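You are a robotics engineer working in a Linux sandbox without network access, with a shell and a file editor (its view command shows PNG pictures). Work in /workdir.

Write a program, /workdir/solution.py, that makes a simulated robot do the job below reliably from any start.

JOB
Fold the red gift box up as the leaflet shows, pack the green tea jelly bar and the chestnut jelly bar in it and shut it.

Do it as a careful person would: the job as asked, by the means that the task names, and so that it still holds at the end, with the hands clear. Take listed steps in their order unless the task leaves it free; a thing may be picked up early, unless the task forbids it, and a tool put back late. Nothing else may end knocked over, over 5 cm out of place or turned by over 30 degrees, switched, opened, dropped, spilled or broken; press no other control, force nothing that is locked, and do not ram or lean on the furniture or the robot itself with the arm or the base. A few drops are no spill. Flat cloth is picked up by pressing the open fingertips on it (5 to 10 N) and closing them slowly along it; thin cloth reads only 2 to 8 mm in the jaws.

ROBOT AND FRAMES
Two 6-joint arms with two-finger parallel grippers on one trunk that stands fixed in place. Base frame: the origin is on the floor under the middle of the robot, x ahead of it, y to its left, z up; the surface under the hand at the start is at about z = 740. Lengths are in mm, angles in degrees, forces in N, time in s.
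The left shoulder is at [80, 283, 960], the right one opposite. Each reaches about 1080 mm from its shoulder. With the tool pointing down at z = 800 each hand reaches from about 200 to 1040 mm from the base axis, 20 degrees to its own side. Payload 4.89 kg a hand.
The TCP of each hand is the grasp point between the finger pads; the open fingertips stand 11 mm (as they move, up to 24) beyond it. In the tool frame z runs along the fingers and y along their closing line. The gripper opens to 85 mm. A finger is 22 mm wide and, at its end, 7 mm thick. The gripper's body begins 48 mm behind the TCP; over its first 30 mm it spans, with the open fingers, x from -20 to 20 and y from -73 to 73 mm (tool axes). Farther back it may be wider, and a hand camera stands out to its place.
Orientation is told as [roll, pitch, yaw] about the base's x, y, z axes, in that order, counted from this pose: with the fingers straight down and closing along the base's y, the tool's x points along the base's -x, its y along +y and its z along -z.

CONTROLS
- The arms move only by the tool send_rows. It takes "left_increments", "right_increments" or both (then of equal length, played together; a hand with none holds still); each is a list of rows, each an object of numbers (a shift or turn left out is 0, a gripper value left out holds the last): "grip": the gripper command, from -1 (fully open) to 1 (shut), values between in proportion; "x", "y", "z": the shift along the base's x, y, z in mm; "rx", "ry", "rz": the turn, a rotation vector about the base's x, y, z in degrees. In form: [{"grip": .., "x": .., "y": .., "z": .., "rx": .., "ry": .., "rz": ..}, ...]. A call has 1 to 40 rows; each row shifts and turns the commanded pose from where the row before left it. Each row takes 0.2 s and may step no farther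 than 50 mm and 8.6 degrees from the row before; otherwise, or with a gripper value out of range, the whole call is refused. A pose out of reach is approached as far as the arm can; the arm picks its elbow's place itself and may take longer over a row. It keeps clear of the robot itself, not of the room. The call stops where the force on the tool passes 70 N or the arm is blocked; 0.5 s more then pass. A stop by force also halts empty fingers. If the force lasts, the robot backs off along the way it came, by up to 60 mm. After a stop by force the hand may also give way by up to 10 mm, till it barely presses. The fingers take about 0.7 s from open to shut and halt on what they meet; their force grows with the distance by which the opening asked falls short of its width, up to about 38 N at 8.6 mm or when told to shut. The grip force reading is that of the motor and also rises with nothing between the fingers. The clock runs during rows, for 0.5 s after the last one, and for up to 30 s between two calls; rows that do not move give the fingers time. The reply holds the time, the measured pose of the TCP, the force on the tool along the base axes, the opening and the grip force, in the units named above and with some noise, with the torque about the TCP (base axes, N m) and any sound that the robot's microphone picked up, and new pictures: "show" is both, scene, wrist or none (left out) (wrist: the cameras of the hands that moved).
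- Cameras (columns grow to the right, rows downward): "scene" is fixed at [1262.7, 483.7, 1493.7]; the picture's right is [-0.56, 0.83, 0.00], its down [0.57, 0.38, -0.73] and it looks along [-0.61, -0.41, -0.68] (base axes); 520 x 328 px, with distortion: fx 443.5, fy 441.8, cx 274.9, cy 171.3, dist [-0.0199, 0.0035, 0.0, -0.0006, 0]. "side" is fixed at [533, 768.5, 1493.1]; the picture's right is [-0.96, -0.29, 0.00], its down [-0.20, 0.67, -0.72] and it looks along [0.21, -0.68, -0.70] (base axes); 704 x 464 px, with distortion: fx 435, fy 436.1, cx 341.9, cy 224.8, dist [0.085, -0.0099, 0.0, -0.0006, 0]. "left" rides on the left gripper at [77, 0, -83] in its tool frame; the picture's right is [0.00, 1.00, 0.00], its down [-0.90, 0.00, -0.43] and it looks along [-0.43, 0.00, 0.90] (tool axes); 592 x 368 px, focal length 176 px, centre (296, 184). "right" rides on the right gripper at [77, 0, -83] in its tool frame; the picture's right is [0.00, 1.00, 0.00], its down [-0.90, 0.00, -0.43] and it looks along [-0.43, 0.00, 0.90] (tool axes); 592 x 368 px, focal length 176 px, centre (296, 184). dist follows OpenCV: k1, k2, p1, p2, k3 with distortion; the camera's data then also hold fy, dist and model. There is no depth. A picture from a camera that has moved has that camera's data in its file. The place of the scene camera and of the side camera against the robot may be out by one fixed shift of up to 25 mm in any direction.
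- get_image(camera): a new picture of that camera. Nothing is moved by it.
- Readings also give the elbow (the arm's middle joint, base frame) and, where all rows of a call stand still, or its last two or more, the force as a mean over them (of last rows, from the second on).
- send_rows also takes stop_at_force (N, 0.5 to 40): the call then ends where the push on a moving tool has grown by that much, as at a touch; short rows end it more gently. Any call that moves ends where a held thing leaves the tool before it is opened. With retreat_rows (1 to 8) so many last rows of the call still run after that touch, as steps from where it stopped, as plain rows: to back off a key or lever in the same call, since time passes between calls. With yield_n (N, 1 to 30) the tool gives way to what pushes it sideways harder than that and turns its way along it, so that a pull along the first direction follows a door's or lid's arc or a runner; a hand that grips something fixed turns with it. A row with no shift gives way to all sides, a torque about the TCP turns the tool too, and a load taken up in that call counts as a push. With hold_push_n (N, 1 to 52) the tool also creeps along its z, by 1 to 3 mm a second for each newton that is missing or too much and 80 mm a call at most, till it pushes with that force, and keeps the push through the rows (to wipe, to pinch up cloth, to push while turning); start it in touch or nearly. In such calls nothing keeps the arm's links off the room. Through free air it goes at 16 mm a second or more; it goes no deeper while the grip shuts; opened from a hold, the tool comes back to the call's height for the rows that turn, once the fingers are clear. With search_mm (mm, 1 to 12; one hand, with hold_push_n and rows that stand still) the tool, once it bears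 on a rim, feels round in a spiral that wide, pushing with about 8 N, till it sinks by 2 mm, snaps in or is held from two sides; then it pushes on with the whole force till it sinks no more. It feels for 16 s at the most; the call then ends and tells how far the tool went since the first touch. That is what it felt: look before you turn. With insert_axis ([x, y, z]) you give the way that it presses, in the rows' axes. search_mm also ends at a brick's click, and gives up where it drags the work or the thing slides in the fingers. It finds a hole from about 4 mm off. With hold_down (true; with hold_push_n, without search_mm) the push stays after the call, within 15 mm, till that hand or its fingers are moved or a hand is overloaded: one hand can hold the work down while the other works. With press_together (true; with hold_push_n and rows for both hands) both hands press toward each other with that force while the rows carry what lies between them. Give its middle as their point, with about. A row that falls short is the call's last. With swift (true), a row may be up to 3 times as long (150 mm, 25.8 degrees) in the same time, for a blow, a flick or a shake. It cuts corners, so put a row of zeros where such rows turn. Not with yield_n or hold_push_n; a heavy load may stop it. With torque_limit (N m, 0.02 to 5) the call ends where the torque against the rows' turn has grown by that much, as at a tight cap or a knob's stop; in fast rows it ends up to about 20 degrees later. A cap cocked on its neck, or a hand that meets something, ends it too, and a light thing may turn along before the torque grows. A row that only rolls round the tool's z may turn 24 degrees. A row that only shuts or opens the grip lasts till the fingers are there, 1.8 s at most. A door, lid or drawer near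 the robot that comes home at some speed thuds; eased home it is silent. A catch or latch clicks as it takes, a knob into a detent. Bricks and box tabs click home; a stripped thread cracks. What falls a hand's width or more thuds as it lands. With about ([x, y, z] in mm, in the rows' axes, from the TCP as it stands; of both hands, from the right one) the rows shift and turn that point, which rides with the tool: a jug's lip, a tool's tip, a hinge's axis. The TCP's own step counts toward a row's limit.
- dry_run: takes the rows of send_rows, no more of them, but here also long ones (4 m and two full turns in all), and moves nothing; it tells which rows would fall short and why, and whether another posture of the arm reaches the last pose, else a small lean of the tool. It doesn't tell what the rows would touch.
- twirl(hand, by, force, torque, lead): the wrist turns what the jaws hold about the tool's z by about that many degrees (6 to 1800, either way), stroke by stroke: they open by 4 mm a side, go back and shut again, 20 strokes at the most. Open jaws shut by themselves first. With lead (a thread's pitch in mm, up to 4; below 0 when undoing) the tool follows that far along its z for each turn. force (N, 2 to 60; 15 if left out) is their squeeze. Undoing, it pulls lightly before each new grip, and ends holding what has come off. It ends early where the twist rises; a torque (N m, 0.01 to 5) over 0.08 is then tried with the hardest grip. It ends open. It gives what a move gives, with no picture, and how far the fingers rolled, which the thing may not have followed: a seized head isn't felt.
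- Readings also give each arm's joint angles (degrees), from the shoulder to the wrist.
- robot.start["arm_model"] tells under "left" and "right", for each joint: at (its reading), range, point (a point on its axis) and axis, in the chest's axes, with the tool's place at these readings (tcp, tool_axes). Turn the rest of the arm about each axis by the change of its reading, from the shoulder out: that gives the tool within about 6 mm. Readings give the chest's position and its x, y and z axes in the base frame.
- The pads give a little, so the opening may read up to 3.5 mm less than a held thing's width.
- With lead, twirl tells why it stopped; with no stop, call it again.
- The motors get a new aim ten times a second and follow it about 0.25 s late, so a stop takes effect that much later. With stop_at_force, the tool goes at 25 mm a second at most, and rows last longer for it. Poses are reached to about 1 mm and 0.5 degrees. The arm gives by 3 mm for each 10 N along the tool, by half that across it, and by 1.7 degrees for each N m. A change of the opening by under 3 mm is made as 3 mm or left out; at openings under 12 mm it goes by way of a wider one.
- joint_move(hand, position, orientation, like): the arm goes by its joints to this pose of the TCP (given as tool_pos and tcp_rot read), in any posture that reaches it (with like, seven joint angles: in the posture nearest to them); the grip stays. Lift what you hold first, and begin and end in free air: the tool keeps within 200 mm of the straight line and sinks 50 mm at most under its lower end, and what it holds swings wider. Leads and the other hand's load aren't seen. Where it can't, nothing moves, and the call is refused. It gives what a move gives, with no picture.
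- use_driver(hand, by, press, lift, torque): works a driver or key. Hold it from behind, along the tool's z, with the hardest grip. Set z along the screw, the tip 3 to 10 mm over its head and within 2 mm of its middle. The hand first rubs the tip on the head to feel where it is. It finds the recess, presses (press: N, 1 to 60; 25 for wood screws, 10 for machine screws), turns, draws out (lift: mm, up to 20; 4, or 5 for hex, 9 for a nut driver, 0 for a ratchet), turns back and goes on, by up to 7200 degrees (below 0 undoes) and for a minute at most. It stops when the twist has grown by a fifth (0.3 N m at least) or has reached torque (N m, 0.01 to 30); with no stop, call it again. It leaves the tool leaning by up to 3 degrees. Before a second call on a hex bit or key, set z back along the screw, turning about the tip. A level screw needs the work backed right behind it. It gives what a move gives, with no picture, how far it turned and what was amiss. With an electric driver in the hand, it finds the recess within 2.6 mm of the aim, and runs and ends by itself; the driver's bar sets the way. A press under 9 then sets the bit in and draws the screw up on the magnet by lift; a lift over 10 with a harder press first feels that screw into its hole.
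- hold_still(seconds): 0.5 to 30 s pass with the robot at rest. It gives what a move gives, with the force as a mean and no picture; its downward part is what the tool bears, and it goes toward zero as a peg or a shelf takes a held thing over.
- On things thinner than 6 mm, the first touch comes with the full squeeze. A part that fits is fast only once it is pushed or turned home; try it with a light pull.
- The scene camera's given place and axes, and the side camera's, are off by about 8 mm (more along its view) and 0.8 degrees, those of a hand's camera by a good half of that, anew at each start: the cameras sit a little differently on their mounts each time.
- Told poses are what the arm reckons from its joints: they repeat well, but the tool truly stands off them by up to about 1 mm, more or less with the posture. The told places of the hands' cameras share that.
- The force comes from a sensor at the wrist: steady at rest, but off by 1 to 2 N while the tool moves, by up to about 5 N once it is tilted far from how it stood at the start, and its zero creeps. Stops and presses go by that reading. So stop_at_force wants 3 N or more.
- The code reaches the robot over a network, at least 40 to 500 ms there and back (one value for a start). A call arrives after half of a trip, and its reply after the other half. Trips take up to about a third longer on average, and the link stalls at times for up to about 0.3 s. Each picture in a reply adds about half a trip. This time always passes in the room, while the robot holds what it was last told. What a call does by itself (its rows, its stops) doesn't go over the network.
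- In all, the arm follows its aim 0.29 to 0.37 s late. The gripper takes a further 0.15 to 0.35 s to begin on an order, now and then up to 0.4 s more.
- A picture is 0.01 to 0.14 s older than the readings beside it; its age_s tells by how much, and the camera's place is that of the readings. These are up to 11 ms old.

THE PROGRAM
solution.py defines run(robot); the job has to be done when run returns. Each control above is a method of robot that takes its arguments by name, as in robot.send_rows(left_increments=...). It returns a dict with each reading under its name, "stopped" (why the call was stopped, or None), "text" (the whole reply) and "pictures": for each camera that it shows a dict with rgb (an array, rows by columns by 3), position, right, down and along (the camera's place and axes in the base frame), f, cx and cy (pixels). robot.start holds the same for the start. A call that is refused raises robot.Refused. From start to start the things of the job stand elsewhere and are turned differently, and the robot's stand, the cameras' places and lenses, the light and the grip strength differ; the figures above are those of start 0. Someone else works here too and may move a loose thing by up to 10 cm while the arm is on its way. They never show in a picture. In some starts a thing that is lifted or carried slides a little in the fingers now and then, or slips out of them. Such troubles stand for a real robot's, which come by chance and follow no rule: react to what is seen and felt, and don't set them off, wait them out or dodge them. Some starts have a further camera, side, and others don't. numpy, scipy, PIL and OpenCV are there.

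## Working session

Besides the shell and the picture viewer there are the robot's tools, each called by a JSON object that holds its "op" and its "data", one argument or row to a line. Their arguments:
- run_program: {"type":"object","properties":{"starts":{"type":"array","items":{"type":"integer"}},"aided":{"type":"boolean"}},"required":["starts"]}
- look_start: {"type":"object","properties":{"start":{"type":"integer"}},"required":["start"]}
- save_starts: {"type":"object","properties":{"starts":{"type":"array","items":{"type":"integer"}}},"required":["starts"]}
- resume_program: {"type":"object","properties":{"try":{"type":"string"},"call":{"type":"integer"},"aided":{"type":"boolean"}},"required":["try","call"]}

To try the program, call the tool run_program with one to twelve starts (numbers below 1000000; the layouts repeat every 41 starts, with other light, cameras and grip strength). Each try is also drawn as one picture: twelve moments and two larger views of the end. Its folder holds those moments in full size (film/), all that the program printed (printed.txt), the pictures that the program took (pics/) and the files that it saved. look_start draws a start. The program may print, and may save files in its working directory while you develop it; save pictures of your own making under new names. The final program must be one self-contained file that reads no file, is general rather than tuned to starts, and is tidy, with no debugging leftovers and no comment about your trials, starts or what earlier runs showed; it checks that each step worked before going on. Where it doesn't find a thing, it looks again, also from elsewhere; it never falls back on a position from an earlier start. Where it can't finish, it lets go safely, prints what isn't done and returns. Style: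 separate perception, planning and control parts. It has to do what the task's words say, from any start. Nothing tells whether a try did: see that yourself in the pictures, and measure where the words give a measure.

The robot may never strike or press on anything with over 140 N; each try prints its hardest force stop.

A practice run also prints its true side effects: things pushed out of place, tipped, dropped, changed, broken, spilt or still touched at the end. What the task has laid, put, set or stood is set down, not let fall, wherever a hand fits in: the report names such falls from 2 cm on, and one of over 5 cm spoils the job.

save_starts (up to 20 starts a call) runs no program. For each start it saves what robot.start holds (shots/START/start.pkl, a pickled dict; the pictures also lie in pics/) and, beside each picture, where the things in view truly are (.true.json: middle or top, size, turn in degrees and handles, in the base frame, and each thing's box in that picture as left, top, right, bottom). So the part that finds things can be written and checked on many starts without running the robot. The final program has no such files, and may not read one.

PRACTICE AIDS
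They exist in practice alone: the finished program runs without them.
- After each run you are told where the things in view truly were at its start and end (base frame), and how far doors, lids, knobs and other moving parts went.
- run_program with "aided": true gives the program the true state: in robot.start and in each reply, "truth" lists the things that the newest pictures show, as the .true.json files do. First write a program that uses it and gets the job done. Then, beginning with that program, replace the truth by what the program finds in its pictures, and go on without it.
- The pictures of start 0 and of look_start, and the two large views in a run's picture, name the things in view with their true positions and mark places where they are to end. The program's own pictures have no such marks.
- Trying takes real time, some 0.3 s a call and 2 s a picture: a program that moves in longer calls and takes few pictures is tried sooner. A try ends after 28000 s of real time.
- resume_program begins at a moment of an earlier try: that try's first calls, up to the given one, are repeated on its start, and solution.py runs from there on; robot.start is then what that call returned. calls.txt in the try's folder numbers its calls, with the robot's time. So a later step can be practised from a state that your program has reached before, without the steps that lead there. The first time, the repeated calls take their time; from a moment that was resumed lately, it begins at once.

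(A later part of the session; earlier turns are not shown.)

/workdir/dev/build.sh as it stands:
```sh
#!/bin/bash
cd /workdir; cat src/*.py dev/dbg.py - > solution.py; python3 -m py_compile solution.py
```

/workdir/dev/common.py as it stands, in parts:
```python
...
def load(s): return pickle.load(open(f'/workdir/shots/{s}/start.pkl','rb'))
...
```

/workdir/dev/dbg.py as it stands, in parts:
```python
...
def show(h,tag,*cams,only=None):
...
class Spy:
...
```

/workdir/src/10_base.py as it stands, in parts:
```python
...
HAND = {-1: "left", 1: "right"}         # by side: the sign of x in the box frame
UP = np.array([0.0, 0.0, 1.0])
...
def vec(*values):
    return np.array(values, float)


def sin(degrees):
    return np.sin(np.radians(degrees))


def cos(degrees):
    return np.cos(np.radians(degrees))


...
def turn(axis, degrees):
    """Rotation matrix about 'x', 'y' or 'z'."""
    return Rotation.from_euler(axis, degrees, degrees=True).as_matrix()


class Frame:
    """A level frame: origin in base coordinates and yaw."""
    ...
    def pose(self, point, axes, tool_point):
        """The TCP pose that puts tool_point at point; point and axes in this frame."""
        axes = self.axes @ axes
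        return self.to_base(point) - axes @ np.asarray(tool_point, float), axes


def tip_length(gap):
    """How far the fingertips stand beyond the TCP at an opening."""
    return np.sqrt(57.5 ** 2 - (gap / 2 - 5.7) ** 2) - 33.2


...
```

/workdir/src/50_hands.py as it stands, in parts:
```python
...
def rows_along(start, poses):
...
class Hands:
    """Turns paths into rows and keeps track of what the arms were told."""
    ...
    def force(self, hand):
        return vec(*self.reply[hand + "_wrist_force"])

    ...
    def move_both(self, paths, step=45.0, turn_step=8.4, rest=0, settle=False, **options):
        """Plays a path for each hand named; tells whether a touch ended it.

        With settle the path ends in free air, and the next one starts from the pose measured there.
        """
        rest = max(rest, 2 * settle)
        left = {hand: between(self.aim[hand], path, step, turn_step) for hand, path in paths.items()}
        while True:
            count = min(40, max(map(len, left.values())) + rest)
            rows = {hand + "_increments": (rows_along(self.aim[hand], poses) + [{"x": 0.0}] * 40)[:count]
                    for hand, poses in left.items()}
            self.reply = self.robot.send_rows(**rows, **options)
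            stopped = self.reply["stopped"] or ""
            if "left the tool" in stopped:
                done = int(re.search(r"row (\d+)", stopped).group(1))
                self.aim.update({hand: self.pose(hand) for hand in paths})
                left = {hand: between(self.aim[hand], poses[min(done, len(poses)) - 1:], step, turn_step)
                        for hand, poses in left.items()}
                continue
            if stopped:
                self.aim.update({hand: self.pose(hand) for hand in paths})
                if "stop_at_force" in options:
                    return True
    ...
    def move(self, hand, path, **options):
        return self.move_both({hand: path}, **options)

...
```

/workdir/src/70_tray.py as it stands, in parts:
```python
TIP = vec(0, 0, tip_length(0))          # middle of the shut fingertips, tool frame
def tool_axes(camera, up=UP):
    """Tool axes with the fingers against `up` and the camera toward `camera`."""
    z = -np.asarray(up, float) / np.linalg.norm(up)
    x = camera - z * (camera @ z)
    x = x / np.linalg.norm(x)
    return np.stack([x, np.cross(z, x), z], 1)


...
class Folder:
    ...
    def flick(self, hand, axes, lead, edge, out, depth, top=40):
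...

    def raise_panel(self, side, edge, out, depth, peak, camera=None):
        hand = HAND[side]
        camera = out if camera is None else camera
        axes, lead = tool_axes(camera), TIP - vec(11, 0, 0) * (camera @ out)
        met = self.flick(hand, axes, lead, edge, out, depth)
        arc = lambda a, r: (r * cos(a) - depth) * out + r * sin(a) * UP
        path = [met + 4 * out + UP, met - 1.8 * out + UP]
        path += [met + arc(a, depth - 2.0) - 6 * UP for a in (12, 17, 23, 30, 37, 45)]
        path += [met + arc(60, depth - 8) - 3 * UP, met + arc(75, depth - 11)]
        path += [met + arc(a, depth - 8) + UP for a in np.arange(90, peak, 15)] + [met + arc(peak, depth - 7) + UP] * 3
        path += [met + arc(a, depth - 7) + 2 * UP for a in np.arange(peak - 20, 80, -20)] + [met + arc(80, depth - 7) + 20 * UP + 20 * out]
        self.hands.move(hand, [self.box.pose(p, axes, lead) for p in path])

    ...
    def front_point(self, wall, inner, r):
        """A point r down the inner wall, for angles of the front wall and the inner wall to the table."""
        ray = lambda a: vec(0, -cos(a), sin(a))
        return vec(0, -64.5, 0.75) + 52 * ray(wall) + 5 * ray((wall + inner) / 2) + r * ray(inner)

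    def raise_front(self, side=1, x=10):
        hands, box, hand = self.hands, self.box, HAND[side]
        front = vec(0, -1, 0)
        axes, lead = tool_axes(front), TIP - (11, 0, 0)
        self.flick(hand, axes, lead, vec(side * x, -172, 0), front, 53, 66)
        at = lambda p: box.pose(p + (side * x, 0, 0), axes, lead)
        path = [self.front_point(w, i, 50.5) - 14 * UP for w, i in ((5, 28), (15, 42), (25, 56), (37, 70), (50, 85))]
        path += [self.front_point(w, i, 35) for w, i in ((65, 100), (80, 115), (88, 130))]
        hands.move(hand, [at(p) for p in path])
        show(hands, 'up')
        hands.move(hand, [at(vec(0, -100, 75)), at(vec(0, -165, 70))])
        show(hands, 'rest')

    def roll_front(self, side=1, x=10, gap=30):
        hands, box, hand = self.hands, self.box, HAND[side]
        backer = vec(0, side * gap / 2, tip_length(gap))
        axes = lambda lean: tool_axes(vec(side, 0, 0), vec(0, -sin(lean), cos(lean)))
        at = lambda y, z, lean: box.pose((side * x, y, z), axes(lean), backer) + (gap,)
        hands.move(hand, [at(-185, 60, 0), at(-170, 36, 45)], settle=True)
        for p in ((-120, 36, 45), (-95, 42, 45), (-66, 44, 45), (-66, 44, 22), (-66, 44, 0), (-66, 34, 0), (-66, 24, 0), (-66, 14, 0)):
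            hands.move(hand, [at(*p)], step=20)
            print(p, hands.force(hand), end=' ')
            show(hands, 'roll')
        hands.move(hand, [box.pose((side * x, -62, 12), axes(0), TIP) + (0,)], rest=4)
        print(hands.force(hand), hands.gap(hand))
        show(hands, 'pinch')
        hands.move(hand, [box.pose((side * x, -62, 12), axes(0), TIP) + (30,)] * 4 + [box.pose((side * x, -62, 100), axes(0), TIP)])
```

View /workdir/runs/020_start8/film.png

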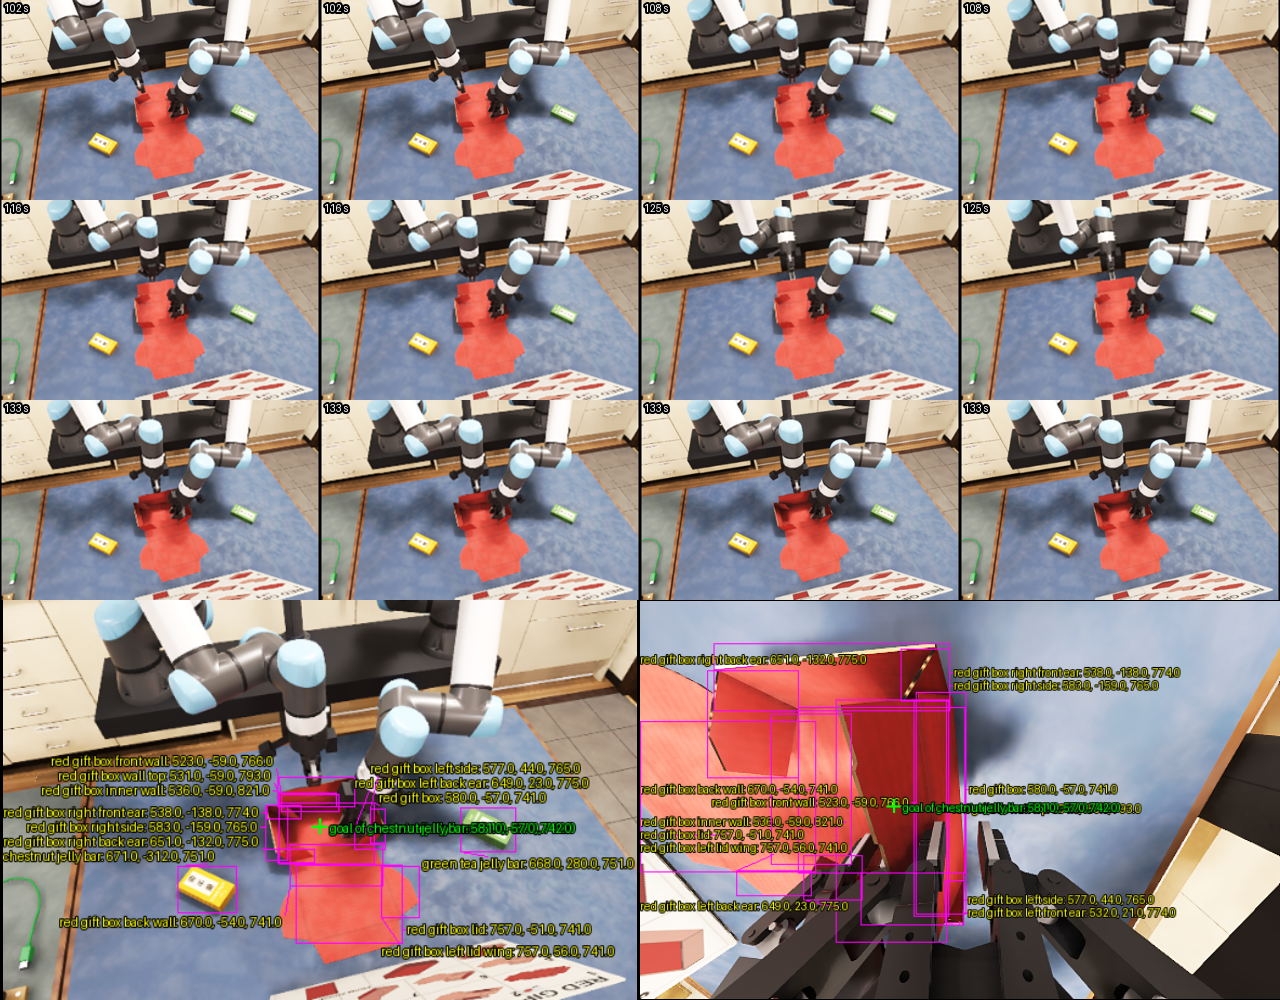

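```bash
cd /workdir; tail -14 runs/020_start8/log.txt | cut -c1-330; python3 - <<'E'
import pickle,cv2,glob,numpy as np
ims=[]
for f in sorted(glob.glob('runs/020_start8/p*.pkl'))[2:]:
    p,tag,seen,poses=pickle.load(open(f,'rb'))
    im=p['rgb'][90:290,260:500]; ims.append(cv2.resize(im,None,fx=2,fy=2,interpolation=cv2.INTER_CUBIC))
while len(ims)%3: ims.append(ims[0]*0)
cv2.imwrite('dev/m1.png',np.vstack([np.hstack(ims[i:i+3]) for i in range(0,len(ims),3)])[:,:,::-1])
E
```

```text
8 t=118.1 (l F[-0.1, 0.2, 23.4]) r[8] [517.3, -67.7, 848.3] F[-0.8, -0.6, 1.6] g0.0 
9 get_image {'camera': 'side'}
10 t=119.9 (l F[-0.8, 0.0, 23.3]) r[4] [394.6, -63.3, 833.8] F[0.1, 0.0, 0.0] g0.0 
11 get_image {'camera': 'side'}
12 t=124.7 (l F[-0.8, 0.2, 22.8]) r[19] [394.0, -63.7, 802.5] F[-0.6, -1.3, -0.6] g30.0 
13 t=126.1 (l F[-0.9, -0.2, 23.3]) r[3] [443.4, -64.9, 804.0] F[-2.3, -1.9, 0.8] g30.0 
14 get_image {'camera': 'side'}
15 t=127.5 (l F[0.3, -0.1, 22.5]) r[2] [468.3, -65.6, 810.2] F[-3.7, -0.9, 0.7] g30.0 
16 get_image {'camera': 'side'}
17 t=129.1 (l F[2.4, 0.3, 24.1]) r[2] [496.5, -66.4, 814.0] F[-5.4, -1.5, 5.2] g34.9 
18 get_image {'camera': 'side'}
19 t=130.7 (l F[15.8, 0.3, 22.8]) r[3] [502.3, -66.3, 818.8] F[-24.3, -2.8, 17.5] g29.6 
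20 get_image {'camera': 'side'}
21 t=132.9 (l F[35.2, 2.2, 22.9]) r[3] [508.6, -66.5, 825.0] F[-47.8, -5.6, 45.7] g21.6 
```

View /workdir/dev/m1.png

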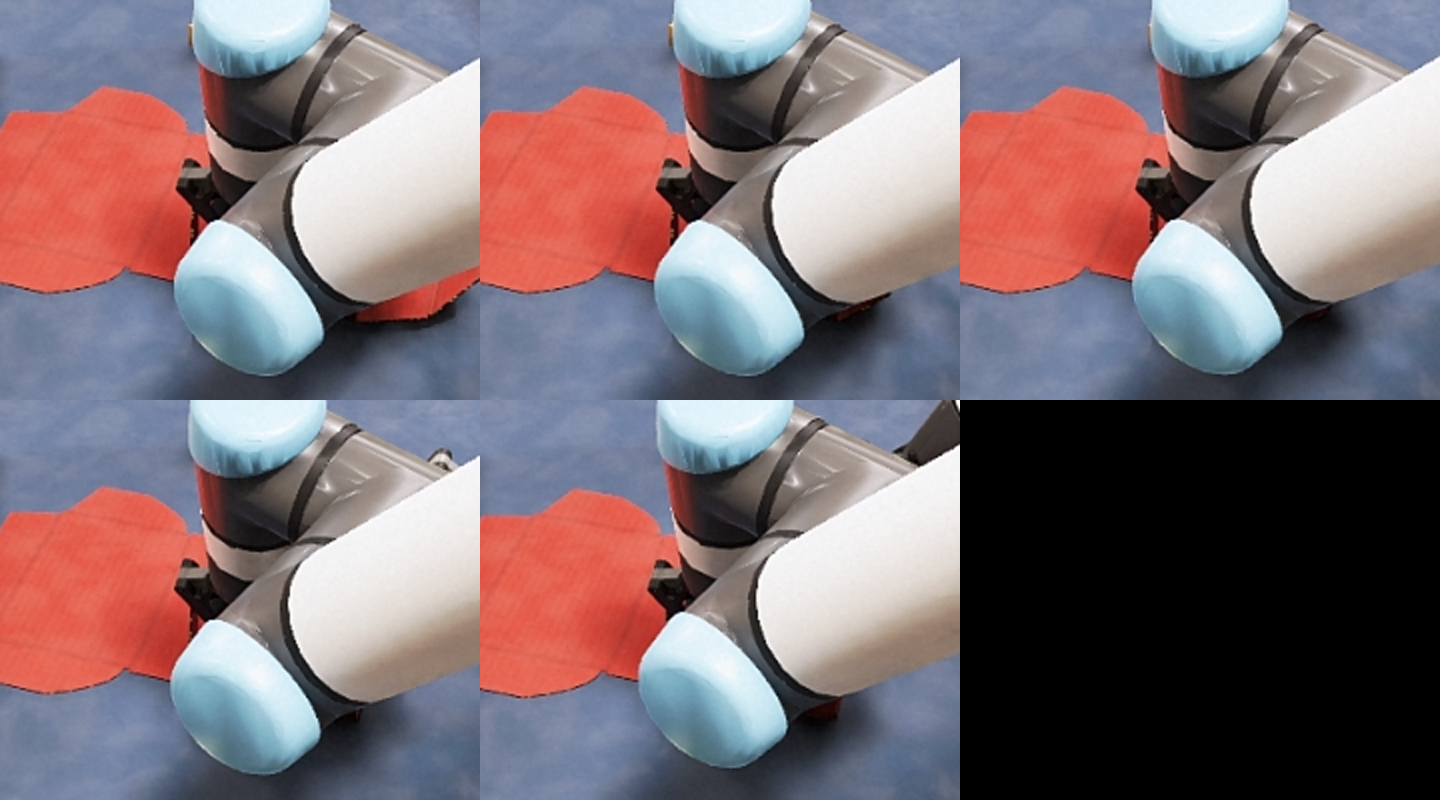

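```bash
cd /workdir; python3 - <<'E'
s=open('/workdir/src/70_tray.py').read()
s=s.replace("def raise_panel(self, side, edge, out, depth, peak, camera=None):","def raise_panel(self, side, edge, out, depth, peak, camera=None, top=40):")
s=s.replace("self.flick(hand, axes, lead, edge, out, depth)\n","self.flick(hand, axes, lead, edge, out, depth, top)\n")
s=s.replace("""+ [met + arc(peak, depth - 7) + UP] * 3
        path += [met""","""+ [met + arc(peak, depth - 7) + UP] * 2
        self.hands.move(hand, [self.box.pose(p, axes, lead) for p in path])
        print('peak', self.hands.force(hand))
        show(self.hands, 'peak')
        path = [met""")
s=s.replace("+ [met + arc(80, depth - 7) + 20 * UP + 20 * out]","+ [met + arc(80, depth - 7) + 20 * UP + 20 * out]")
open('/workdir/src/70_tray.py','w').write(s)
E
dev/build.sh <<'E'
def run(robot):
    h=Hands(Spy(robot)); box=Frame([570.5,-60,740],-92.2); f=Folder(h,box)
    f.raise_panel(1,vec(10,-172,0),vec(0,-1,0),52,165,top=60); show(h,'end','side','scene','left','right')
E
```

```text
(no output)
```

{"op": "resume_program", "data": {
  "try": "013_start8",
  "call": 43,
  "aided": true
}}

```text
start 8: the program ran to its end; ended at 122 s after 14 calls; force stops 0; side effects: gift box is still touched; picture: runs/021_start8/film.png
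truly, at the start (base frame, mm): red gift box middle [569.0, -59.0, 741.0], turned -92.0 degrees; green tea jelly bar middle [668.0, 280.0, 751.0], turned -47.0 degrees; red gift box inside top [570.0, -59.0, 742.0], turned -92.0 degrees; chestnut jelly bar middle [671.0, -312.0, 751.0], turned 141.0 degrees; red gift box right back ear middle [655.0, -179.0, 741.0], turned to 0.0 degrees (shut 90.0, open 0.0); red gift box right side middle [565.0, -176.0, 741.0], turned to -0.0 degrees (shut 90.0, open 0.0); red gift box left side middle [572.0, 58.0, 741.0], turned to -0.0 degrees (shut 90.0, open 0.0); red gift box left back ear middle [662.0, 55.0, 741.0], turned to 0.0 degrees (shut 90.0, open 0.0); red gift box right lid wing middle [746.0, -172.0, 741.0], turned to 0.0 degrees (shut 90.0, open 0.0); red gift box left front ear middle [481.0, 60.0, 741.0], turned to -0.0 degrees (shut 90.0, open 0.0); red gift box right front ear middle [474.0, -173.0, 741.0], turned to -0.0 degrees (shut 90.0, open 0.0); red gift box left lid wing middle [753.0, 42.0, 741.0], turned to 0.0 degrees (shut 90.0, open 0.0); red gift box back wall middle [659.0, -62.0, 741.0], turned to -0.0 degrees (shut 90.0, open 0.0); red gift box lid middle [746.0, -65.0, 741.0], turned to 0.0 degrees (shut 90.0, open 0.0); red gift box front wall middle [478.0, -57.0, 741.0], turned to -0.0 degrees (shut 90.0, open 0.0); red gift box wall top middle [450.0, -56.0, 741.0], turned to -0.0 degrees (shut 90.0, open 0.0)
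truly, at the end (base frame, mm): red gift box middle [571.0, -60.0, 741.0], turned -92.0 degrees; green tea jelly bar middle [668.0, 280.0, 751.0], turned -47.0 degrees; red gift box inside top [572.0, -60.0, 742.0], turned -92.0 degrees; chestnut jelly bar middle [671.0, -312.0, 751.0], turned 141.0 degrees; red gift box left side middle [575.0, 40.0, 766.0], turned to 70.4 degrees (shut 90.0, open 0.0); red gift box left back ear middle [643.0, 11.0, 774.0], turned to 76.2 degrees (shut 90.0, open 0.0); red gift box inner wall middle [447.0, -55.0, 767.0], turned to 80.4 degrees (shut 90.0, open 0.0); red gift box back wall middle [662.0, -64.0, 741.0], turned to 0.2 degrees (shut 90.0, open 0.0); red gift box left front ear middle [505.0, 16.0, 775.0], turned to 75.6 degrees (shut 90.0, open 0.0); red gift box wall top middle [452.0, -55.0, 741.0], turned to 3.6 degrees (shut 90.0, open 0.0); red gift box front wall middle [480.0, -57.0, 741.0], turned to 0.2 degrees (shut 90.0, open 0.0); red gift box right front ear middle [500.0, -129.0, 775.0], turned to 78.5 degrees (shut 90.0, open 0.0); red gift box right back ear middle [637.0, -136.0, 774.0], turned to 75.8 degrees (shut 90.0, open 0.0); red gift box right side middle [567.0, -159.0, 766.0], turned to 71.6 degrees (shut 90.0, open 0.0); red gift box lid middle [749.0, -67.0, 741.0], turned to -0.1 degrees (shut 90.0, open 0.0); red gift box left lid wing middle [756.0, 40.0, 741.0], turned to 0.1 degrees (shut 90.0, open 0.0)
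truly, parts that move: red gift box right back ear turns from 90 (shut) to 0 (open) degrees: 0 at the start, 0 to 75.8 on the way, 75.8 at the end; red gift box right side turns from 90 (shut) to 0 (open) degrees: -0 at the start, -0 to 74.3 on the way, 71.6 at the end; red gift box left side turns from 90 (shut) to 0 (open) degrees: -0 at the start, -0 to 73.4 on the way, 70.4 at the end; red gift box left back ear turns from 90 (shut) to 0 (open) degrees: 0 at the start, 0 to 76.2 on the way, 76.2 at the end; red gift box right lid wing turns from 90 (shut) to 0 (open) degrees: 0 at the start, 0 to 0 on the way, 0 at the end; red gift box left front ear turns from 90 (shut) to 0 (open) degrees: -0 at the start, -0 to 79.9 on the way, 75.6 at the end; red gift box right front ear turns from 90 (shut) to 0 (open) degrees: -0 at the start, -0 to 80.3 on the way, 78.5 at the end; red gift box left lid wing turns from 90 (shut) to 0 (open) degrees: 0 at the start, 0 to 0.1 on the way, 0.1 at the end
flick 0.0 [-0.3 -0.3 -0.4] 11.8
   top [-3.1  0.7  1.7] [-0.5  2.6 -0.2]
top LF=76 RF=78 LB=76 RB=76 LS=73 RS=74 WT=15 IW=48 [571.0, -60.0, 741.0] -92.0 
peak [-0.7  0.5  0.9]
peak LF=80 RF=80 LB=76 RB=76 LS=73 RS=74 WT=12 IW=155 [571.0, -60.0, 741.0] -92.0 
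end LF=76 RF=78 LB=76 RB=76 LS=70 RS=72 WT=4 IW=80 [571.0, -60.0, 741.0] -92.0
```

```bash
cd /workdir; tail -5 runs/021_start8/calls.txt; dev/build.sh <<'E'
def run(robot):
    h=Hands(Spy(robot)); box=Frame([571,-60,740],-92.2); f=Folder(h,box)
    side,x,gap=1,10,36; hand='right'
    # pinch the standing inner wall and carry it up
    axes=lambda lean: tool_axes(vec(side, 0, 0), vec(0, -sin(lean), cos(lean)))
    def pin(w,i,g): return box.pose(f.front_point(w,i,28)+(x+10,0,0),axes(90-i),TIP)+(g,)
    h.move(hand,[box.pose((x+10,-125,85),axes(0),TIP)+(30,),pin(0,86,30)],settle=True)
    h.move(hand,[pin(0,86,0)],rest=4)
    h.move(hand,[pin(w,86+w*0.4,0) for w in range(8,85,8)]); print(h.force(hand)); show(h,'lift')
    h.move(hand,[pin(w,86+w*0.7,0) for w in range(72,38,-8)]+[pin(40,114,30)]*4+[box.pose(f.front_point(40,114,85)+(x+10,0,0),axes(-24),TIP)]); show(h,'rest')
    backer = vec(0, side * gap / 2, tip_length(gap))
    at = lambda y, z, lean: box.pose((side * x, y, z), axes(lean), backer) + (gap,)
    h.move(hand, [at(-170, 110, 0), at(-160, 30, 50)], settle=True)
    for p in ((-100, 28, 50), (-80, 42, 50), (-66, 45, 50), (-66, 45, 25), (-66, 44, 0), (-66, 32, 0), (-66, 20, 0)):
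        h.move(hand, [at(*p)], step=20)
        print(p, h.force(hand), h.gap(hand), end=' ')
        show(h, 'roll')
    h.move(hand, [box.pose((side * x, -62, 12), axes(0), TIP) + (0,)], rest=5)
    print(h.force(hand), h.gap(hand))
    show(h, 'pinch','side','right')
E
```

```text
53 121.7 s send_rows
54 121.8 s get_image
55 122.0 s get_image
56 122.1 s get_image
57 122.3 s get_image
```

{"op": "resume_program", "data": {
  "try": "021_start8",
  "call": 57,
  "aided": true
}}

```text
start 8: the program ran to its end; ended at 192 s after 49 calls; force stops 0; side effects: gift box is still touched; gift box roll is still touched; gift box inner is still touched; picture: runs/022_start8/film.png
truly, at the start (base frame, mm): red gift box middle [569.0, -59.0, 741.0], turned -92.0 degrees; green tea jelly bar middle [668.0, 280.0, 751.0], turned -47.0 degrees; red gift box inside top [570.0, -59.0, 742.0], turned -92.0 degrees; chestnut jelly bar middle [671.0, -312.0, 751.0], turned 141.0 degrees; red gift box right back ear middle [655.0, -179.0, 741.0], turned to 0.0 degrees (shut 90.0, open 0.0); red gift box right side middle [565.0, -176.0, 741.0], turned to -0.0 degrees (shut 90.0, open 0.0); red gift box left side middle [572.0, 58.0, 741.0], turned to -0.0 degrees (shut 90.0, open 0.0); red gift box left back ear middle [662.0, 55.0, 741.0], turned to 0.0 degrees (shut 90.0, open 0.0); red gift box right lid wing middle [746.0, -172.0, 741.0], turned to 0.0 degrees (shut 90.0, open 0.0); red gift box left front ear middle [481.0, 60.0, 741.0], turned to -0.0 degrees (shut 90.0, open 0.0); red gift box right front ear middle [474.0, -173.0, 741.0], turned to -0.0 degrees (shut 90.0, open 0.0); red gift box left lid wing middle [753.0, 42.0, 741.0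], turned to 0.0 degrees (shut 90.0, open 0.0); red gift box back wall middle [659.0, -62.0, 741.0], turned to -0.0 degrees (shut 90.0, open 0.0); red gift box lid middle [746.0, -65.0, 741.0], turned to 0.0 degrees (shut 90.0, open 0.0); red gift box front wall middle [478.0, -57.0, 741.0], turned to -0.0 degrees (shut 90.0, open 0.0); red gift box wall top middle [450.0, -56.0, 741.0], turned to -0.0 degrees (shut 90.0, open 0.0)
truly, at the end (base frame, mm): red gift box middle [576.0, -59.0, 741.0], turned -89.0 degrees; green tea jelly bar middle [668.0, 280.0, 751.0], turned -47.0 degrees; red gift box inside top [578.0, -59.0, 742.0], turned -89.0 degrees; chestnut jelly bar middle [671.0, -312.0, 751.0], turned 141.0 degrees; red gift box front wall middle [500.0, -60.0, 764.0], turned to 63.7 degrees (shut 90.0, open 0.0); red gift box inner wall middle [512.0, -60.0, 797.0], turned to 103.2 degrees (shut 90.0, open 0.0); red gift box wall top middle [488.0, -60.0, 790.0], turned to 2.8 degrees (shut 90.0, open 0.0); red gift box left side middle [575.0, 35.0, 767.0], turned to 82.0 degrees (shut 90.0, open 0.0); red gift box left back ear middle [644.0, 9.0, 770.0], turned to 76.1 degrees (shut 90.0, open 0.0); red gift box right front ear middle [517.0, -125.0, 770.0], turned to 93.2 degrees (shut 90.0, open 0.0); red gift box left front ear middle [516.0, 6.0, 771.0], turned to 95.7 degrees (shut 90.0, open 0.0); red gift box back wall middle [667.0, -58.0, 741.0], turned to 0.2 degrees (shut 90.0, open 0.0); red gift box right side middle [578.0, -154.0, 767.0], turned to 82.5 degrees (shut 90.0, open 0.0); red gift box right back ear middle [646.0, -126.0, 770.0], turned to 75.7 degrees (shut 90.0, open 0.0); red gift box lid middle [754.0, -57.0, 741.0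], turned to -0.2 degrees (shut 90.0, open 0.0); red gift box left lid wing middle [756.0, 50.0, 741.0], turned to 0.1 degrees (shut 90.0, open 0.0)
truly, parts that move: red gift box right back ear turns from 90 (shut) to 0 (open) degrees: 0 at the start, 0 to 75.8 on the way, 75.7 at the end; red gift box right side turns from 90 (shut) to 0 (open) degrees: -0 at the start, -0 to 82.5 on the way, 82.5 at the end; red gift box left side turns from 90 (shut) to 0 (open) degrees: -0 at the start, -0 to 82 on the way, 82 at the end; red gift box left back ear turns from 90 (shut) to 0 (open) degrees: 0 at the start, 0 to 76.2 on the way, 76.1 at the end; red gift box right lid wing turns from 90 (shut) to 0 (open) degrees: 0 at the start, 0 to 0 on the way, 0 at the end; red gift box left front ear turns from 90 (shut) to 0 (open) degrees: -0 at the start, -0 to 95.7 on the way, 95.7 at the end; red gift box right front ear turns from 90 (shut) to 0 (open) degrees: -0 at the start, -0 to 93.2 on the way, 93.2 at the end; red gift box left lid wing turns from 90 (shut) to 0 (open) degrees: 0 at the start, 0 to 0.1 on the way, 0.1 at the end
left the tool; the commanded pose is now the measured one
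  ! 26 stopped in row 3 (right hand): the held thing left the tool; the commanded pose is now the measured one
  ! 27 stopped in row 3 (right hand): the held thing left the tool; the commanded pose is now the measured one
  ! 28 stopped in row 3 (right hand): the held thing left the tool; the commanded pose is now the measured one
  ! 29 stopped in row 3 (right hand): the held thing left the tool; the commanded pose is now the measured one
  ! 30 stopped in row 3 (right hand): the held thing left the tool; the commanded pose is now the measured one
  ! 31 stopped in row 3 (right hand): the held thing left the tool; the commanded pose is now the measured one
  ! 32 stopped in row 3 (right hand): the held thing left the tool; the commanded pose is now the measured one
  ! 33 stopped in row 3 (right hand): the held thing left the tool; the commanded pose is now the measured one
  ! 34 stopped in row 3 (right hand): the held thing left the tool; the commanded pose is now the measured one
  ! 35 stopped in row 3 (right hand): the held thing left the tool; the commanded pose is now the measured one
  ! 36 stopped in row 3 (right hand): the held thing left the tool; the commanded pose is now the measured one
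  ! 37 stopped in row 3 (right hand): the held thing left the tool; the commanded pose is now the measured one
  ! 38 stopped in row 4 (right hand): the held thing left the tool; the commanded pose is now the measured one
  ! 39 stopped in row 3 (right hand): the held thing left the tool; the commanded pose is now the measured one
  ! 40 stopped in row 3 (right hand): the held thing left the tool; the commanded pose is now the measured one
  ! 41 stopped in row 4 (right hand): the held thing left the tool; the commanded pose is now the measured one
  ! 42 stopped in row 4 (right hand): the held thing left the tool; the commanded pose is now the measured one
  ! 43 stopped in row 4 (right hand): the held thing left the tool; the commanded pose is now the measured one
  ! 44 stopped in row 4 (right hand): the held thing left the tool; the commanded pose is now the measured one
  ! 45 stopped in row 3 (right hand): the held thing left the tool; the commanded pose is now the measured one
  ! 46 stopped in row 4 (right hand): the held thing left the tool; the commanded pose is now the measured one
[ 2.1 -2.6  7.6] 66.4
pinch LF=96 RF=93 LB=76 RB=76 LS=82 RS=82 FW=64 WT=3 IW=103 [576.0, -59.0, 741.0] -89.0
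```

```bash
cd /workdir; grep -v "left the tool" runs/022_start8/printed.txt; sed -n '21,28p;44,48p' runs/022_start8/log.txt | cut -c1-200
```

```text
[-2.5  0.   4.9]
lift LF=85 RF=85 LB=76 RB=76 LS=68 RS=70 FW=79 WT=1 IW=40 [571.0, -60.0, 741.0] -92.0 
rest LF=76 RF=78 LB=76 RB=76 LS=68 RS=70 FW=38 WT=3 IW=73 [571.0, -60.0, 741.0] -92.0 
(-100, 28, 50) [-2.2  0.6  1.6] 36.3 roll LF=86 RF=85 LB=76 RB=76 LS=68 RS=69 FW=54 WT=5 IW=93 [572.0, -60.0, 741.0] -92.0 
(-80, 42, 50) [-3.3 -1.2 -4.2] 36.8 roll LF=85 RF=84 LB=76 RB=76 LS=68 RS=69 FW=67 WT=2 IW=83 [572.0, -60.0, 741.0] -92.0 
(-66, 45, 50) [-16.9  -4.9  -5. ] 39.9 roll LF=85 RF=84 LB=76 RB=76 LS=68 RS=69 FW=69 WT=-7 IW=90 [577.0, -58.0, 741.0] -90.0 
(-66, 45, 25) [-22.4  -6.4   6.8] 44.1 roll LF=88 RF=87 LB=76 RB=76 LS=68 RS=69 FW=71 WT=-8 IW=90 [578.0, -58.0, 741.0] -89.0 
(-66, 44, 0) [-23.7  -5.1   6.7] 53.5 roll LF=88 RF=87 LB=76 RB=76 LS=68 RS=69 FW=71 WT=-2 IW=85 [578.0, -58.0, 741.0] -89.0 
(-66, 32, 0) [-17.4  -1.4  10.4] 61.9 roll LF=88 RF=87 LB=76 RB=76 LS=69 RS=70 FW=70 WT=-2 IW=85 [578.0, -58.0, 741.0] -89.0 
(-66, 20, 0) [-14.8  -0.5  19.7] 69.5 roll LF=88 RF=86 LB=76 RB=76 LS=69 RS=70 FW=70 IW=85 [578.0, -58.0, 741.0] -89.0 
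[ 2.1 -2.6  7.6] 66.4
pinch LF=96 RF=93 LB=76 RB=76 LS=82 RS=82 FW=64 WT=3 IW=103 [576.0, -59.0, 741.0] -89.0 
21 get_image {'camera': 'side'}
22 t=150.9 (l F[6.5, 6.1, 24.4]) r[6] [515.3, -67.3, 791.7] F[-1.7, 0.5, 3.7] g68.9 stopped in row 3 (right hand): the held thing left the tool; the commanded pose is now the measured one
23 t=152.4 (l F[5.3, 6.6, 24.5]) r[6] [515.0, -67.4, 790.9] F[-1.5, 0.3, 3.6] g69.3 stopped in row 3 (right hand): the held thing left the tool; the commanded pose is now the measured one
24 t=153.8 (l F[4.8, 5.8, 24.8]) r[6] [514.6, -67.4, 790.4] F[-0.4, 0.2, 3.6] g69.5 stopped in row 3 (right hand): the held thing left the tool; the commanded pose is now the measured one
25 t=155.4 (l F[4.5, 6.0, 25.2]) r[6] [513.9, -67.4, 789.9] F[-0.6, -0.5, 4.1] g69.3 stopped in row 3 (right hand): the held thing left the tool; the commanded pose is now the measured one
26 t=156.9 (l F[3.9, 5.9, 24.7]) r[6] [514.7, -67.4, 788.7] F[-0.1, -0.2, 3.9] g69.5 stopped in row 3 (right hand): the held thing left the tool; the commanded pose is now the measured one
27 t=158.6 (l F[4.2, 5.6, 25.5]) r[6] [513.5, -67.4, 788.4] F[-0.5, -0.1, 3.9] g69.5 stopped in row 3 (right hand): the held thing left the tool; the commanded pose is now the measured one
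28 t=160.1 (l F[3.6, 5.5, 24.7]) r[6] [513.6, -67.5, 788.0] F[-0.2, 0.0, 3.9] g69.5 stopped in row 3 (right hand): the held thing left the tool; the commanded pose is now the measured one
44 t=186.2 (l F[1.9, 3.8, 26.0]) r[6] [510.9, -67.6, 781.0] F[0.9, -0.7, 5.1] g66.8 stopped in row 4 (right hand): the held thing left the tool; the commanded pose is now the measured one
45 t=187.9 (l F[1.1, 4.1, 26.2]) r[6] [510.7, -67.9, 780.3] F[0.3, -1.0, 5.3] g66.4 stopped in row 3 (right hand): the held thing left the tool; the commanded pose is now the measured one
46 t=189.6 (l F[1.4, 3.7, 26.0]) r[6] [510.5, -67.9, 780.5] F[0.5, -0.9, 5.5] g65.1 stopped in row 4 (right hand): the held thing left the tool; the commanded pose is now the measured one
47 t=191.6 (l F[1.1, 2.3, 24.3]) r[6] [510.1, -67.7, 777.4] F[2.1, -2.6, 7.6] g66.4 
48 get_image {'camera': 'side'}
```

View /workdir/runs/022_start8/film.png

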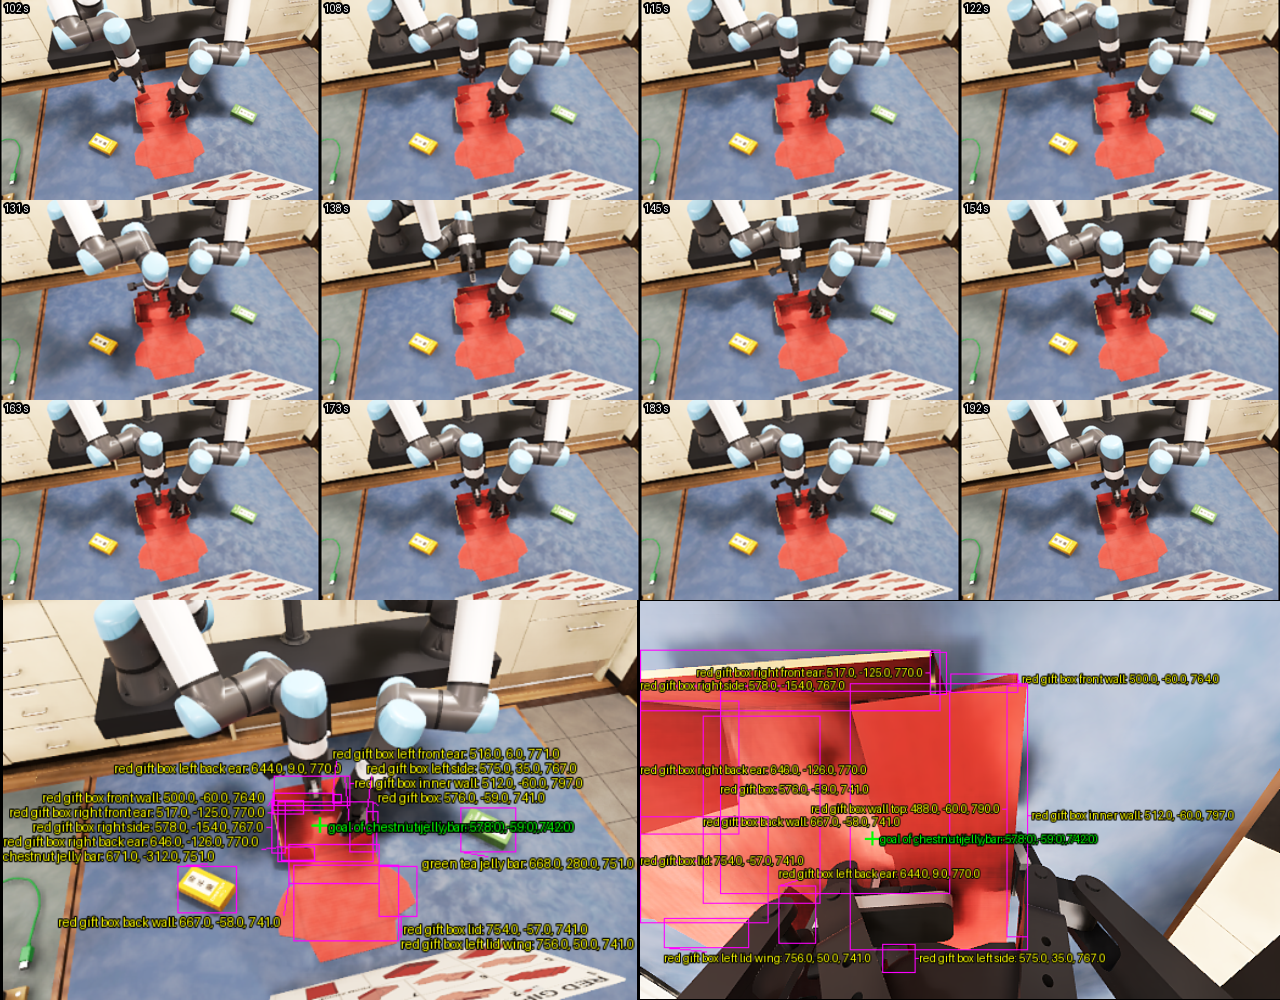

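```bash
cd /workdir; python3 - <<'E'
s=open('/workdir/src/70_tray.py').read()
a=s.index("    def raise_front")
s=s[:a]+'''    def raise_front(self, side=1, x=10):
        hands, box, hand = self.hands, self.box, HAND[side]
        front, lead = vec(0, -1, 0), TIP - (11, 0, 0)
        axes = lambda lean: tool_axes(front, vec(0, -sin(lean), cos(lean)))
        self.flick(hand, axes(0), lead, vec(side * x, -172, 0), front, 53, 66)
        at = lambda y, z, lean: box.pose((side * x, y, z), axes(lean), lead)
        path = [(-174, 9, 0), (-166, 12, 0), (-152, 24, 12), (-132, 34, 28), (-108, 40, 35), (-85, 42, 35), (-66, 42, 35)]
        hands.move(hand, [at(*p) for p in path], step=15)
        show(hands, 'up')
        hands.move(hand, [at(-100, 40, 35), at(-160, 50, 35)])
        show(hands, 'rest')

    def roll_front(self, side=1, x=10, gap=45, lean=68):
        hands, box, hand = self.hands, self.box, HAND[side]
        backer = vec(0, side * gap / 2, tip_length(gap))
        axes = lambda lean: tool_axes(vec(side, 0, 0), vec(0, -sin(lean), cos(lean)))
        at = lambda y, z, lean: box.pose((side * x, y, z), axes(lean), backer) + (gap,)
        hands.move(hand, [at(-165, 45, 35), at(-150, 28, lean)], settle=True)
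        print(hands.reply['right_joint angles'])
        for p in ((-100, 30, lean), (-80, 40, lean), (-65.5, 43, lean), (-65.5, 43, 45), (-65.5, 43, 22), (-65.5, 43, 0), (-65.5, 32, 0)):
            hands.move(hand, [at(*p)], step=20)
            print(p, hands.force(hand), hands.gap(hand), end=' ')
            show(hands, 'roll')
        for g, z in ((35, 24), (25, 16), (15, 12), (0, 12)):
            hands.move(hand, [box.pose((side * x, -65.3 + max(g, 6.5) / 2, z), axes(0), TIP) + (g,)], rest=3)
            print(g, hands.force(hand), hands.gap(hand), end=' ')
            show(hands, 'pinch')
'''
open('/workdir/src/70_tray.py','w').write(s)
s=open('/workdir/src/50_hands.py').read()
s=s.replace('''            if "left the tool" in stopped:
''','''            if "left the tool" in stopped and restarts:
                restarts -= 1
''').replace("        while True:\n            count","        restarts = 3\n        while True:\n            count")
open('/workdir/src/50_hands.py','w').write(s)
E
dev/build.sh <<'E'
def run(robot):
    h=Hands(Spy(robot)); box=Frame([570.5,-60,740],-92.2); f=Folder(h,box)
    f.raise_front(); f.roll_front(); show(h,'end','side','right')
E
```

```text
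(no output)
```

{"op": "resume_program", "data": {
  "try": "013_start8",
  "call": 43,
  "aided": true
}}

```text
start 8: the program crashed; ended at 126 s after 13 calls; force stops 0; side effects: gift box is still touched; picture: runs/023_start8/film.png
truly, at the start (base frame, mm): red gift box middle [569.0, -59.0, 741.0], turned -92.0 degrees; green tea jelly bar middle [668.0, 280.0, 751.0], turned -47.0 degrees; red gift box inside top [570.0, -59.0, 742.0], turned -92.0 degrees; chestnut jelly bar middle [671.0, -312.0, 751.0], turned 141.0 degrees; red gift box right back ear middle [655.0, -179.0, 741.0], turned to 0.0 degrees (shut 90.0, open 0.0); red gift box right side middle [565.0, -176.0, 741.0], turned to -0.0 degrees (shut 90.0, open 0.0); red gift box left side middle [572.0, 58.0, 741.0], turned to -0.0 degrees (shut 90.0, open 0.0); red gift box left back ear middle [662.0, 55.0, 741.0], turned to 0.0 degrees (shut 90.0, open 0.0); red gift box right lid wing middle [746.0, -172.0, 741.0], turned to 0.0 degrees (shut 90.0, open 0.0); red gift box left front ear middle [481.0, 60.0, 741.0], turned to -0.0 degrees (shut 90.0, open 0.0); red gift box right front ear middle [474.0, -173.0, 741.0], turned to -0.0 degrees (shut 90.0, open 0.0); red gift box left lid wing middle [753.0, 42.0, 741.0], turned to 0.0 degrees (shut 90.0, open 0.0); red gift box back wall middle [659.0, -62.0, 741.0], turned to -0.0 degrees (shut 90.0, open 0.0); red gift box lid middle [746.0, -65.0, 741.0], turned to 0.0 degrees (shut 90.0, open 0.0); red gift box front wall middle [478.0, -57.0, 741.0], turned to -0.0 degrees (shut 90.0, open 0.0); red gift box wall top middle [450.0, -56.0, 741.0], turned to -0.0 degrees (shut 90.0, open 0.0)
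truly, at the end (base frame, mm): red gift box middle [571.0, -60.0, 741.0], turned -92.0 degrees; green tea jelly bar middle [668.0, 280.0, 751.0], turned -47.0 degrees; red gift box inside top [572.0, -60.0, 742.0], turned -92.0 degrees; chestnut jelly bar middle [671.0, -312.0, 751.0], turned 141.0 degrees; red gift box inner wall middle [444.0, -55.0, 770.0], turned to 66.6 degrees (shut 90.0, open 0.0); red gift box left side middle [575.0, 38.0, 766.0], turned to 74.2 degrees (shut 90.0, open 0.0); red gift box left back ear middle [643.0, 9.0, 773.0], turned to 76.2 degrees (shut 90.0, open 0.0); red gift box wall top middle [452.0, -55.0, 745.0], turned to 5.5 degrees (shut 90.0, open 0.0); red gift box left front ear middle [504.0, 13.0, 774.0], turned to 75.7 degrees (shut 90.0, open 0.0); red gift box back wall middle [661.0, -64.0, 741.0], turned to 0.2 degrees (shut 90.0, open 0.0); red gift box front wall middle [480.0, -56.0, 743.0], turned to 4.1 degrees (shut 90.0, open 0.0); red gift box right front ear middle [500.0, -128.0, 774.0], turned to 78.5 degrees (shut 90.0, open 0.0); red gift box right back ear middle [637.0, -135.0, 773.0], turned to 75.8 degrees (shut 90.0, open 0.0); red gift box right side middle [567.0, -158.0, 766.0], turned to 74.3 degrees (shut 90.0, open 0.0); red gift box lid middle [748.0, -67.0, 741.0], turned to -0.1 degrees (shut 90.0, open 0.0); red gift box left lid wing middle [756.0, 40.0, 741.0], turned to 0.1 degrees (shut 90.0, open 0.0)
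truly, parts that move: red gift box right back ear turns from 90 (shut) to 0 (open) degrees: 0 at the start, 0 to 75.8 on the way, 75.8 at the end; red gift box right side turns from 90 (shut) to 0 (open) degrees: -0 at the start, -0 to 74.3 on the way, 74.3 at the end; red gift box left side turns from 90 (shut) to 0 (open) degrees: -0 at the start, -0 to 74.2 on the way, 74.2 at the end; red gift box left back ear turns from 90 (shut) to 0 (open) degrees: 0 at the start, 0 to 76.2 on the way, 76.2 at the end; red gift box right lid wing turns from 90 (shut) to 0 (open) degrees: 0 at the start, 0 to 0 on the way, 0 at the end; red gift box left front ear turns from 90 (shut) to 0 (open) degrees: -0 at the start, -0 to 81.9 on the way, 75.7 at the end; red gift box right front ear turns from 90 (shut) to 0 (open) degrees: -0 at the start, -0 to 81.9 on the way, 78.5 at the end; red gift box left lid wing turns from 90 (shut) to 0 (open) degrees: 0 at the start, 0 to 0.1 on the way, 0.1 at the end
flick -0.0 [-0.3 -0.5 -0.4] 11.2
   top [-2.4 -0.5  0.9] [ 0.1  2.5 -0.6]
top LF=76 RF=78 LB=76 RB=76 LS=73 RS=74 WT=17 IW=52 [571.0, -60.0, 741.0] -92.0 
up LF=82 RF=82 LB=76 RB=76 LS=74 RS=74 FW=11 WT=14 IW=131 [571.0, -60.0, 741.0] -92.0 
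rest LF=76 RF=78 LB=76 RB=76 LS=74 RS=74 FW=4 WT=6 IW=67 [571.0, -60.0, 741.0] -92.0 
[47.9, 46.1, 0.0, 135.2, 226.4, 130.1, -57.4]
Traceback (most recent call last):
  File "solution.py", line 359, in run
    f.raise_front(); f.roll_front(); show(h,'end','side','right')
                     ~~~~~~~~~~~~^^
  File "solution.py", line 304, in roll_front
    hands.move(hand, [at(*p)], step=20)
    ~~~~~~~~~~^^^^^^^^^^^^^^^^^^^^^^^^^
  File "solution.py", line 165, in move
    return self.move_both({hand: path}, **options)
           ~~~~~~~~~~~~~~^^^^^^^^^^^^^^^^^^^^^^^^^
  File "solution.py", line 145, in move_both
    self._follow(hand, options.get("hold_push_n"), options.get("insert_axis"))
    ~~~~~~~~~~~~^^^^^^^^^^^^^^^^^^^^^^^^^^^^^^^^^^^^^^^^^^^^^^^^^^^^^^^^^^^^^^
  File "solution.py", line 162, in _follow
    raise Failed("the %s hand cannot get there" % hand)
<run_path>.Failed: the right hand cannot get there
```

```bash
cd /workdir; tail -2 runs/023_start8/log.txt | cut -c1-420; python3 - <<'E'
import pickle,numpy as np
for n in (8,0,21):
    s=pickle.load(open(f'shots/{n}/start.pkl','rb'))
    m=s['arm_model']
    if n==8:
        print(m.keys()); 
        for h in ('left','right'):
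            print(h); 
            for k,v in m[h].items():
                if k=='joints':
                    for j in v: print('  ',j)
                else: print(k,v)
    print(s['chest position'],s['chest axes'])
E
```

```text
12 t=124.4 (l F[-1.0, -0.4, 23.5]) r[17] [410.1, -64.0, 803.1] F[-0.5, -1.6, -0.8] g45.6 
13 t=125.4 (l F[-1.2, -0.3, 23.2]) r[3] [410.0, -63.9, 803.1] F[-0.7, -1.5, -0.6] g45.6 
dict_keys(['left', 'right'])
left
at [2.94, 10.49, 0.0, 93.87, 104.34, 90.0, 2.91]
range [[-170.0, 170.0], [-95.0, 112.0], [0.0, 0.0], [2.0, 164.0], [-66.0, 273.0], [-170.0, 170.0], [-175.0, 175.0]]
point [[60.0, 420.0, 0.0], [52.9, 282.2, 0.0], [52.9, 282.2, 0.0], [136.9, 409.0, 417.9], [516.2, 389.6, 320.6], [509.7, 262.7, 320.6], [609.5, 257.6, 220.6]]
axis [[0.0, 0.0, -1.0], [0.0513, 0.9987, 0.0], [0.0, 0.0, 0.0], [0.0513, 0.9987, 0.0], [-0.0513, -0.9987, 0.0], [0.9987, -0.0513, -0.0004], [0.0004, 0.0, 1.0]]
slides [False, False, False, False, False, False, False]
tcp [609.4, 257.6, 78.6]
tool_axes [[-1.0, 0.0006, 0.0004], [0.0006, 1.0, 0.0], [-0.0004, 0.0, -1.0]]
right
at [-1.77, 10.97, 0.0, 89.62, 100.58, 90.0, -1.74]
range [[-170.0, 170.0], [-95.0, 112.0], [0.0, 0.0], [2.0, 164.0], [-66.0, 273.0], [-170.0, 170.0], [-175.0, 175.0]]
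point [[60.0, -420.0, 0.0], [64.3, -282.1, 0.0], [64.3, -282.1, 0.0], [141.1, -415.5, 417.2], [526.2, -427.4, 345.2], [530.1, -300.4, 345.2], [630.1, -303.5, 245.2]]
axis [[0.0, 0.0, 1.0], [0.0308, 0.9995, 0.0], [0.0, 0.0, 0.0], [0.0308, 0.9995, 0.0], [-0.0308, -0.9995, 0.0], [-0.9995, 0.0308, 0.0002], [-0.0002, 0.0, -1.0]]
slides [False, False, False, False, False, False, False]
tcp [630.1, -303.5, 103.1]
tool_axes [[-1.0, 0.0004, 0.0002], [0.0004, 1.0, 0.0], [-0.0002, 0.0, -1.0]]
[0.1, 0.0, 960.1] [[1.0, -0.0002, 0.0], [0.0002, 1.0, 0.0], [0.0, 0.0, 1.0]]
[-0.0, 0.1, 960.1] [[1.0, -0.0002, 0.0], [0.0002, 1.0, 0.0], [0.0, 0.0, 1.0]]
[0.1, -0.0, 960.1] [[1.0, -0.0002, 0.0], [0.0002, 1.0, 0.0], [0.0, 0.0, 1.0]]
```

```bash
cd /workdir; tail -2 runs/023_start8/calls.txt; dev/build.sh <<'E'
def run(robot):
    h=Hands(robot); box=Frame([570.5,-60,740],-92.2); f=Folder(h,box)
    side,x,gap=1,10,45
    backer = vec(0, side * gap / 2, tip_length(gap))
    def at(y,z,lean,az=0):
        R=turn('z',az)@tool_axes(vec(side, 0, 0), vec(0, -sin(lean), cos(lean)))
        return box.pose((side * x, y, z), R, backer)
    print(robot.start['text'][-900:])
    for az in (0,30,-30):
        rows=rows_along(h.aim['right'],[at(-150,28,68,az),at(-100,30,68,az),at(-65,43,68,az),at(-65,43,0,0)])
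        r=robot.dry_run(right_increments=rows); print(az,r['text'][:700])
E
```

```text
55 124.4 s send_rows
56 125.4 s send_rows
```

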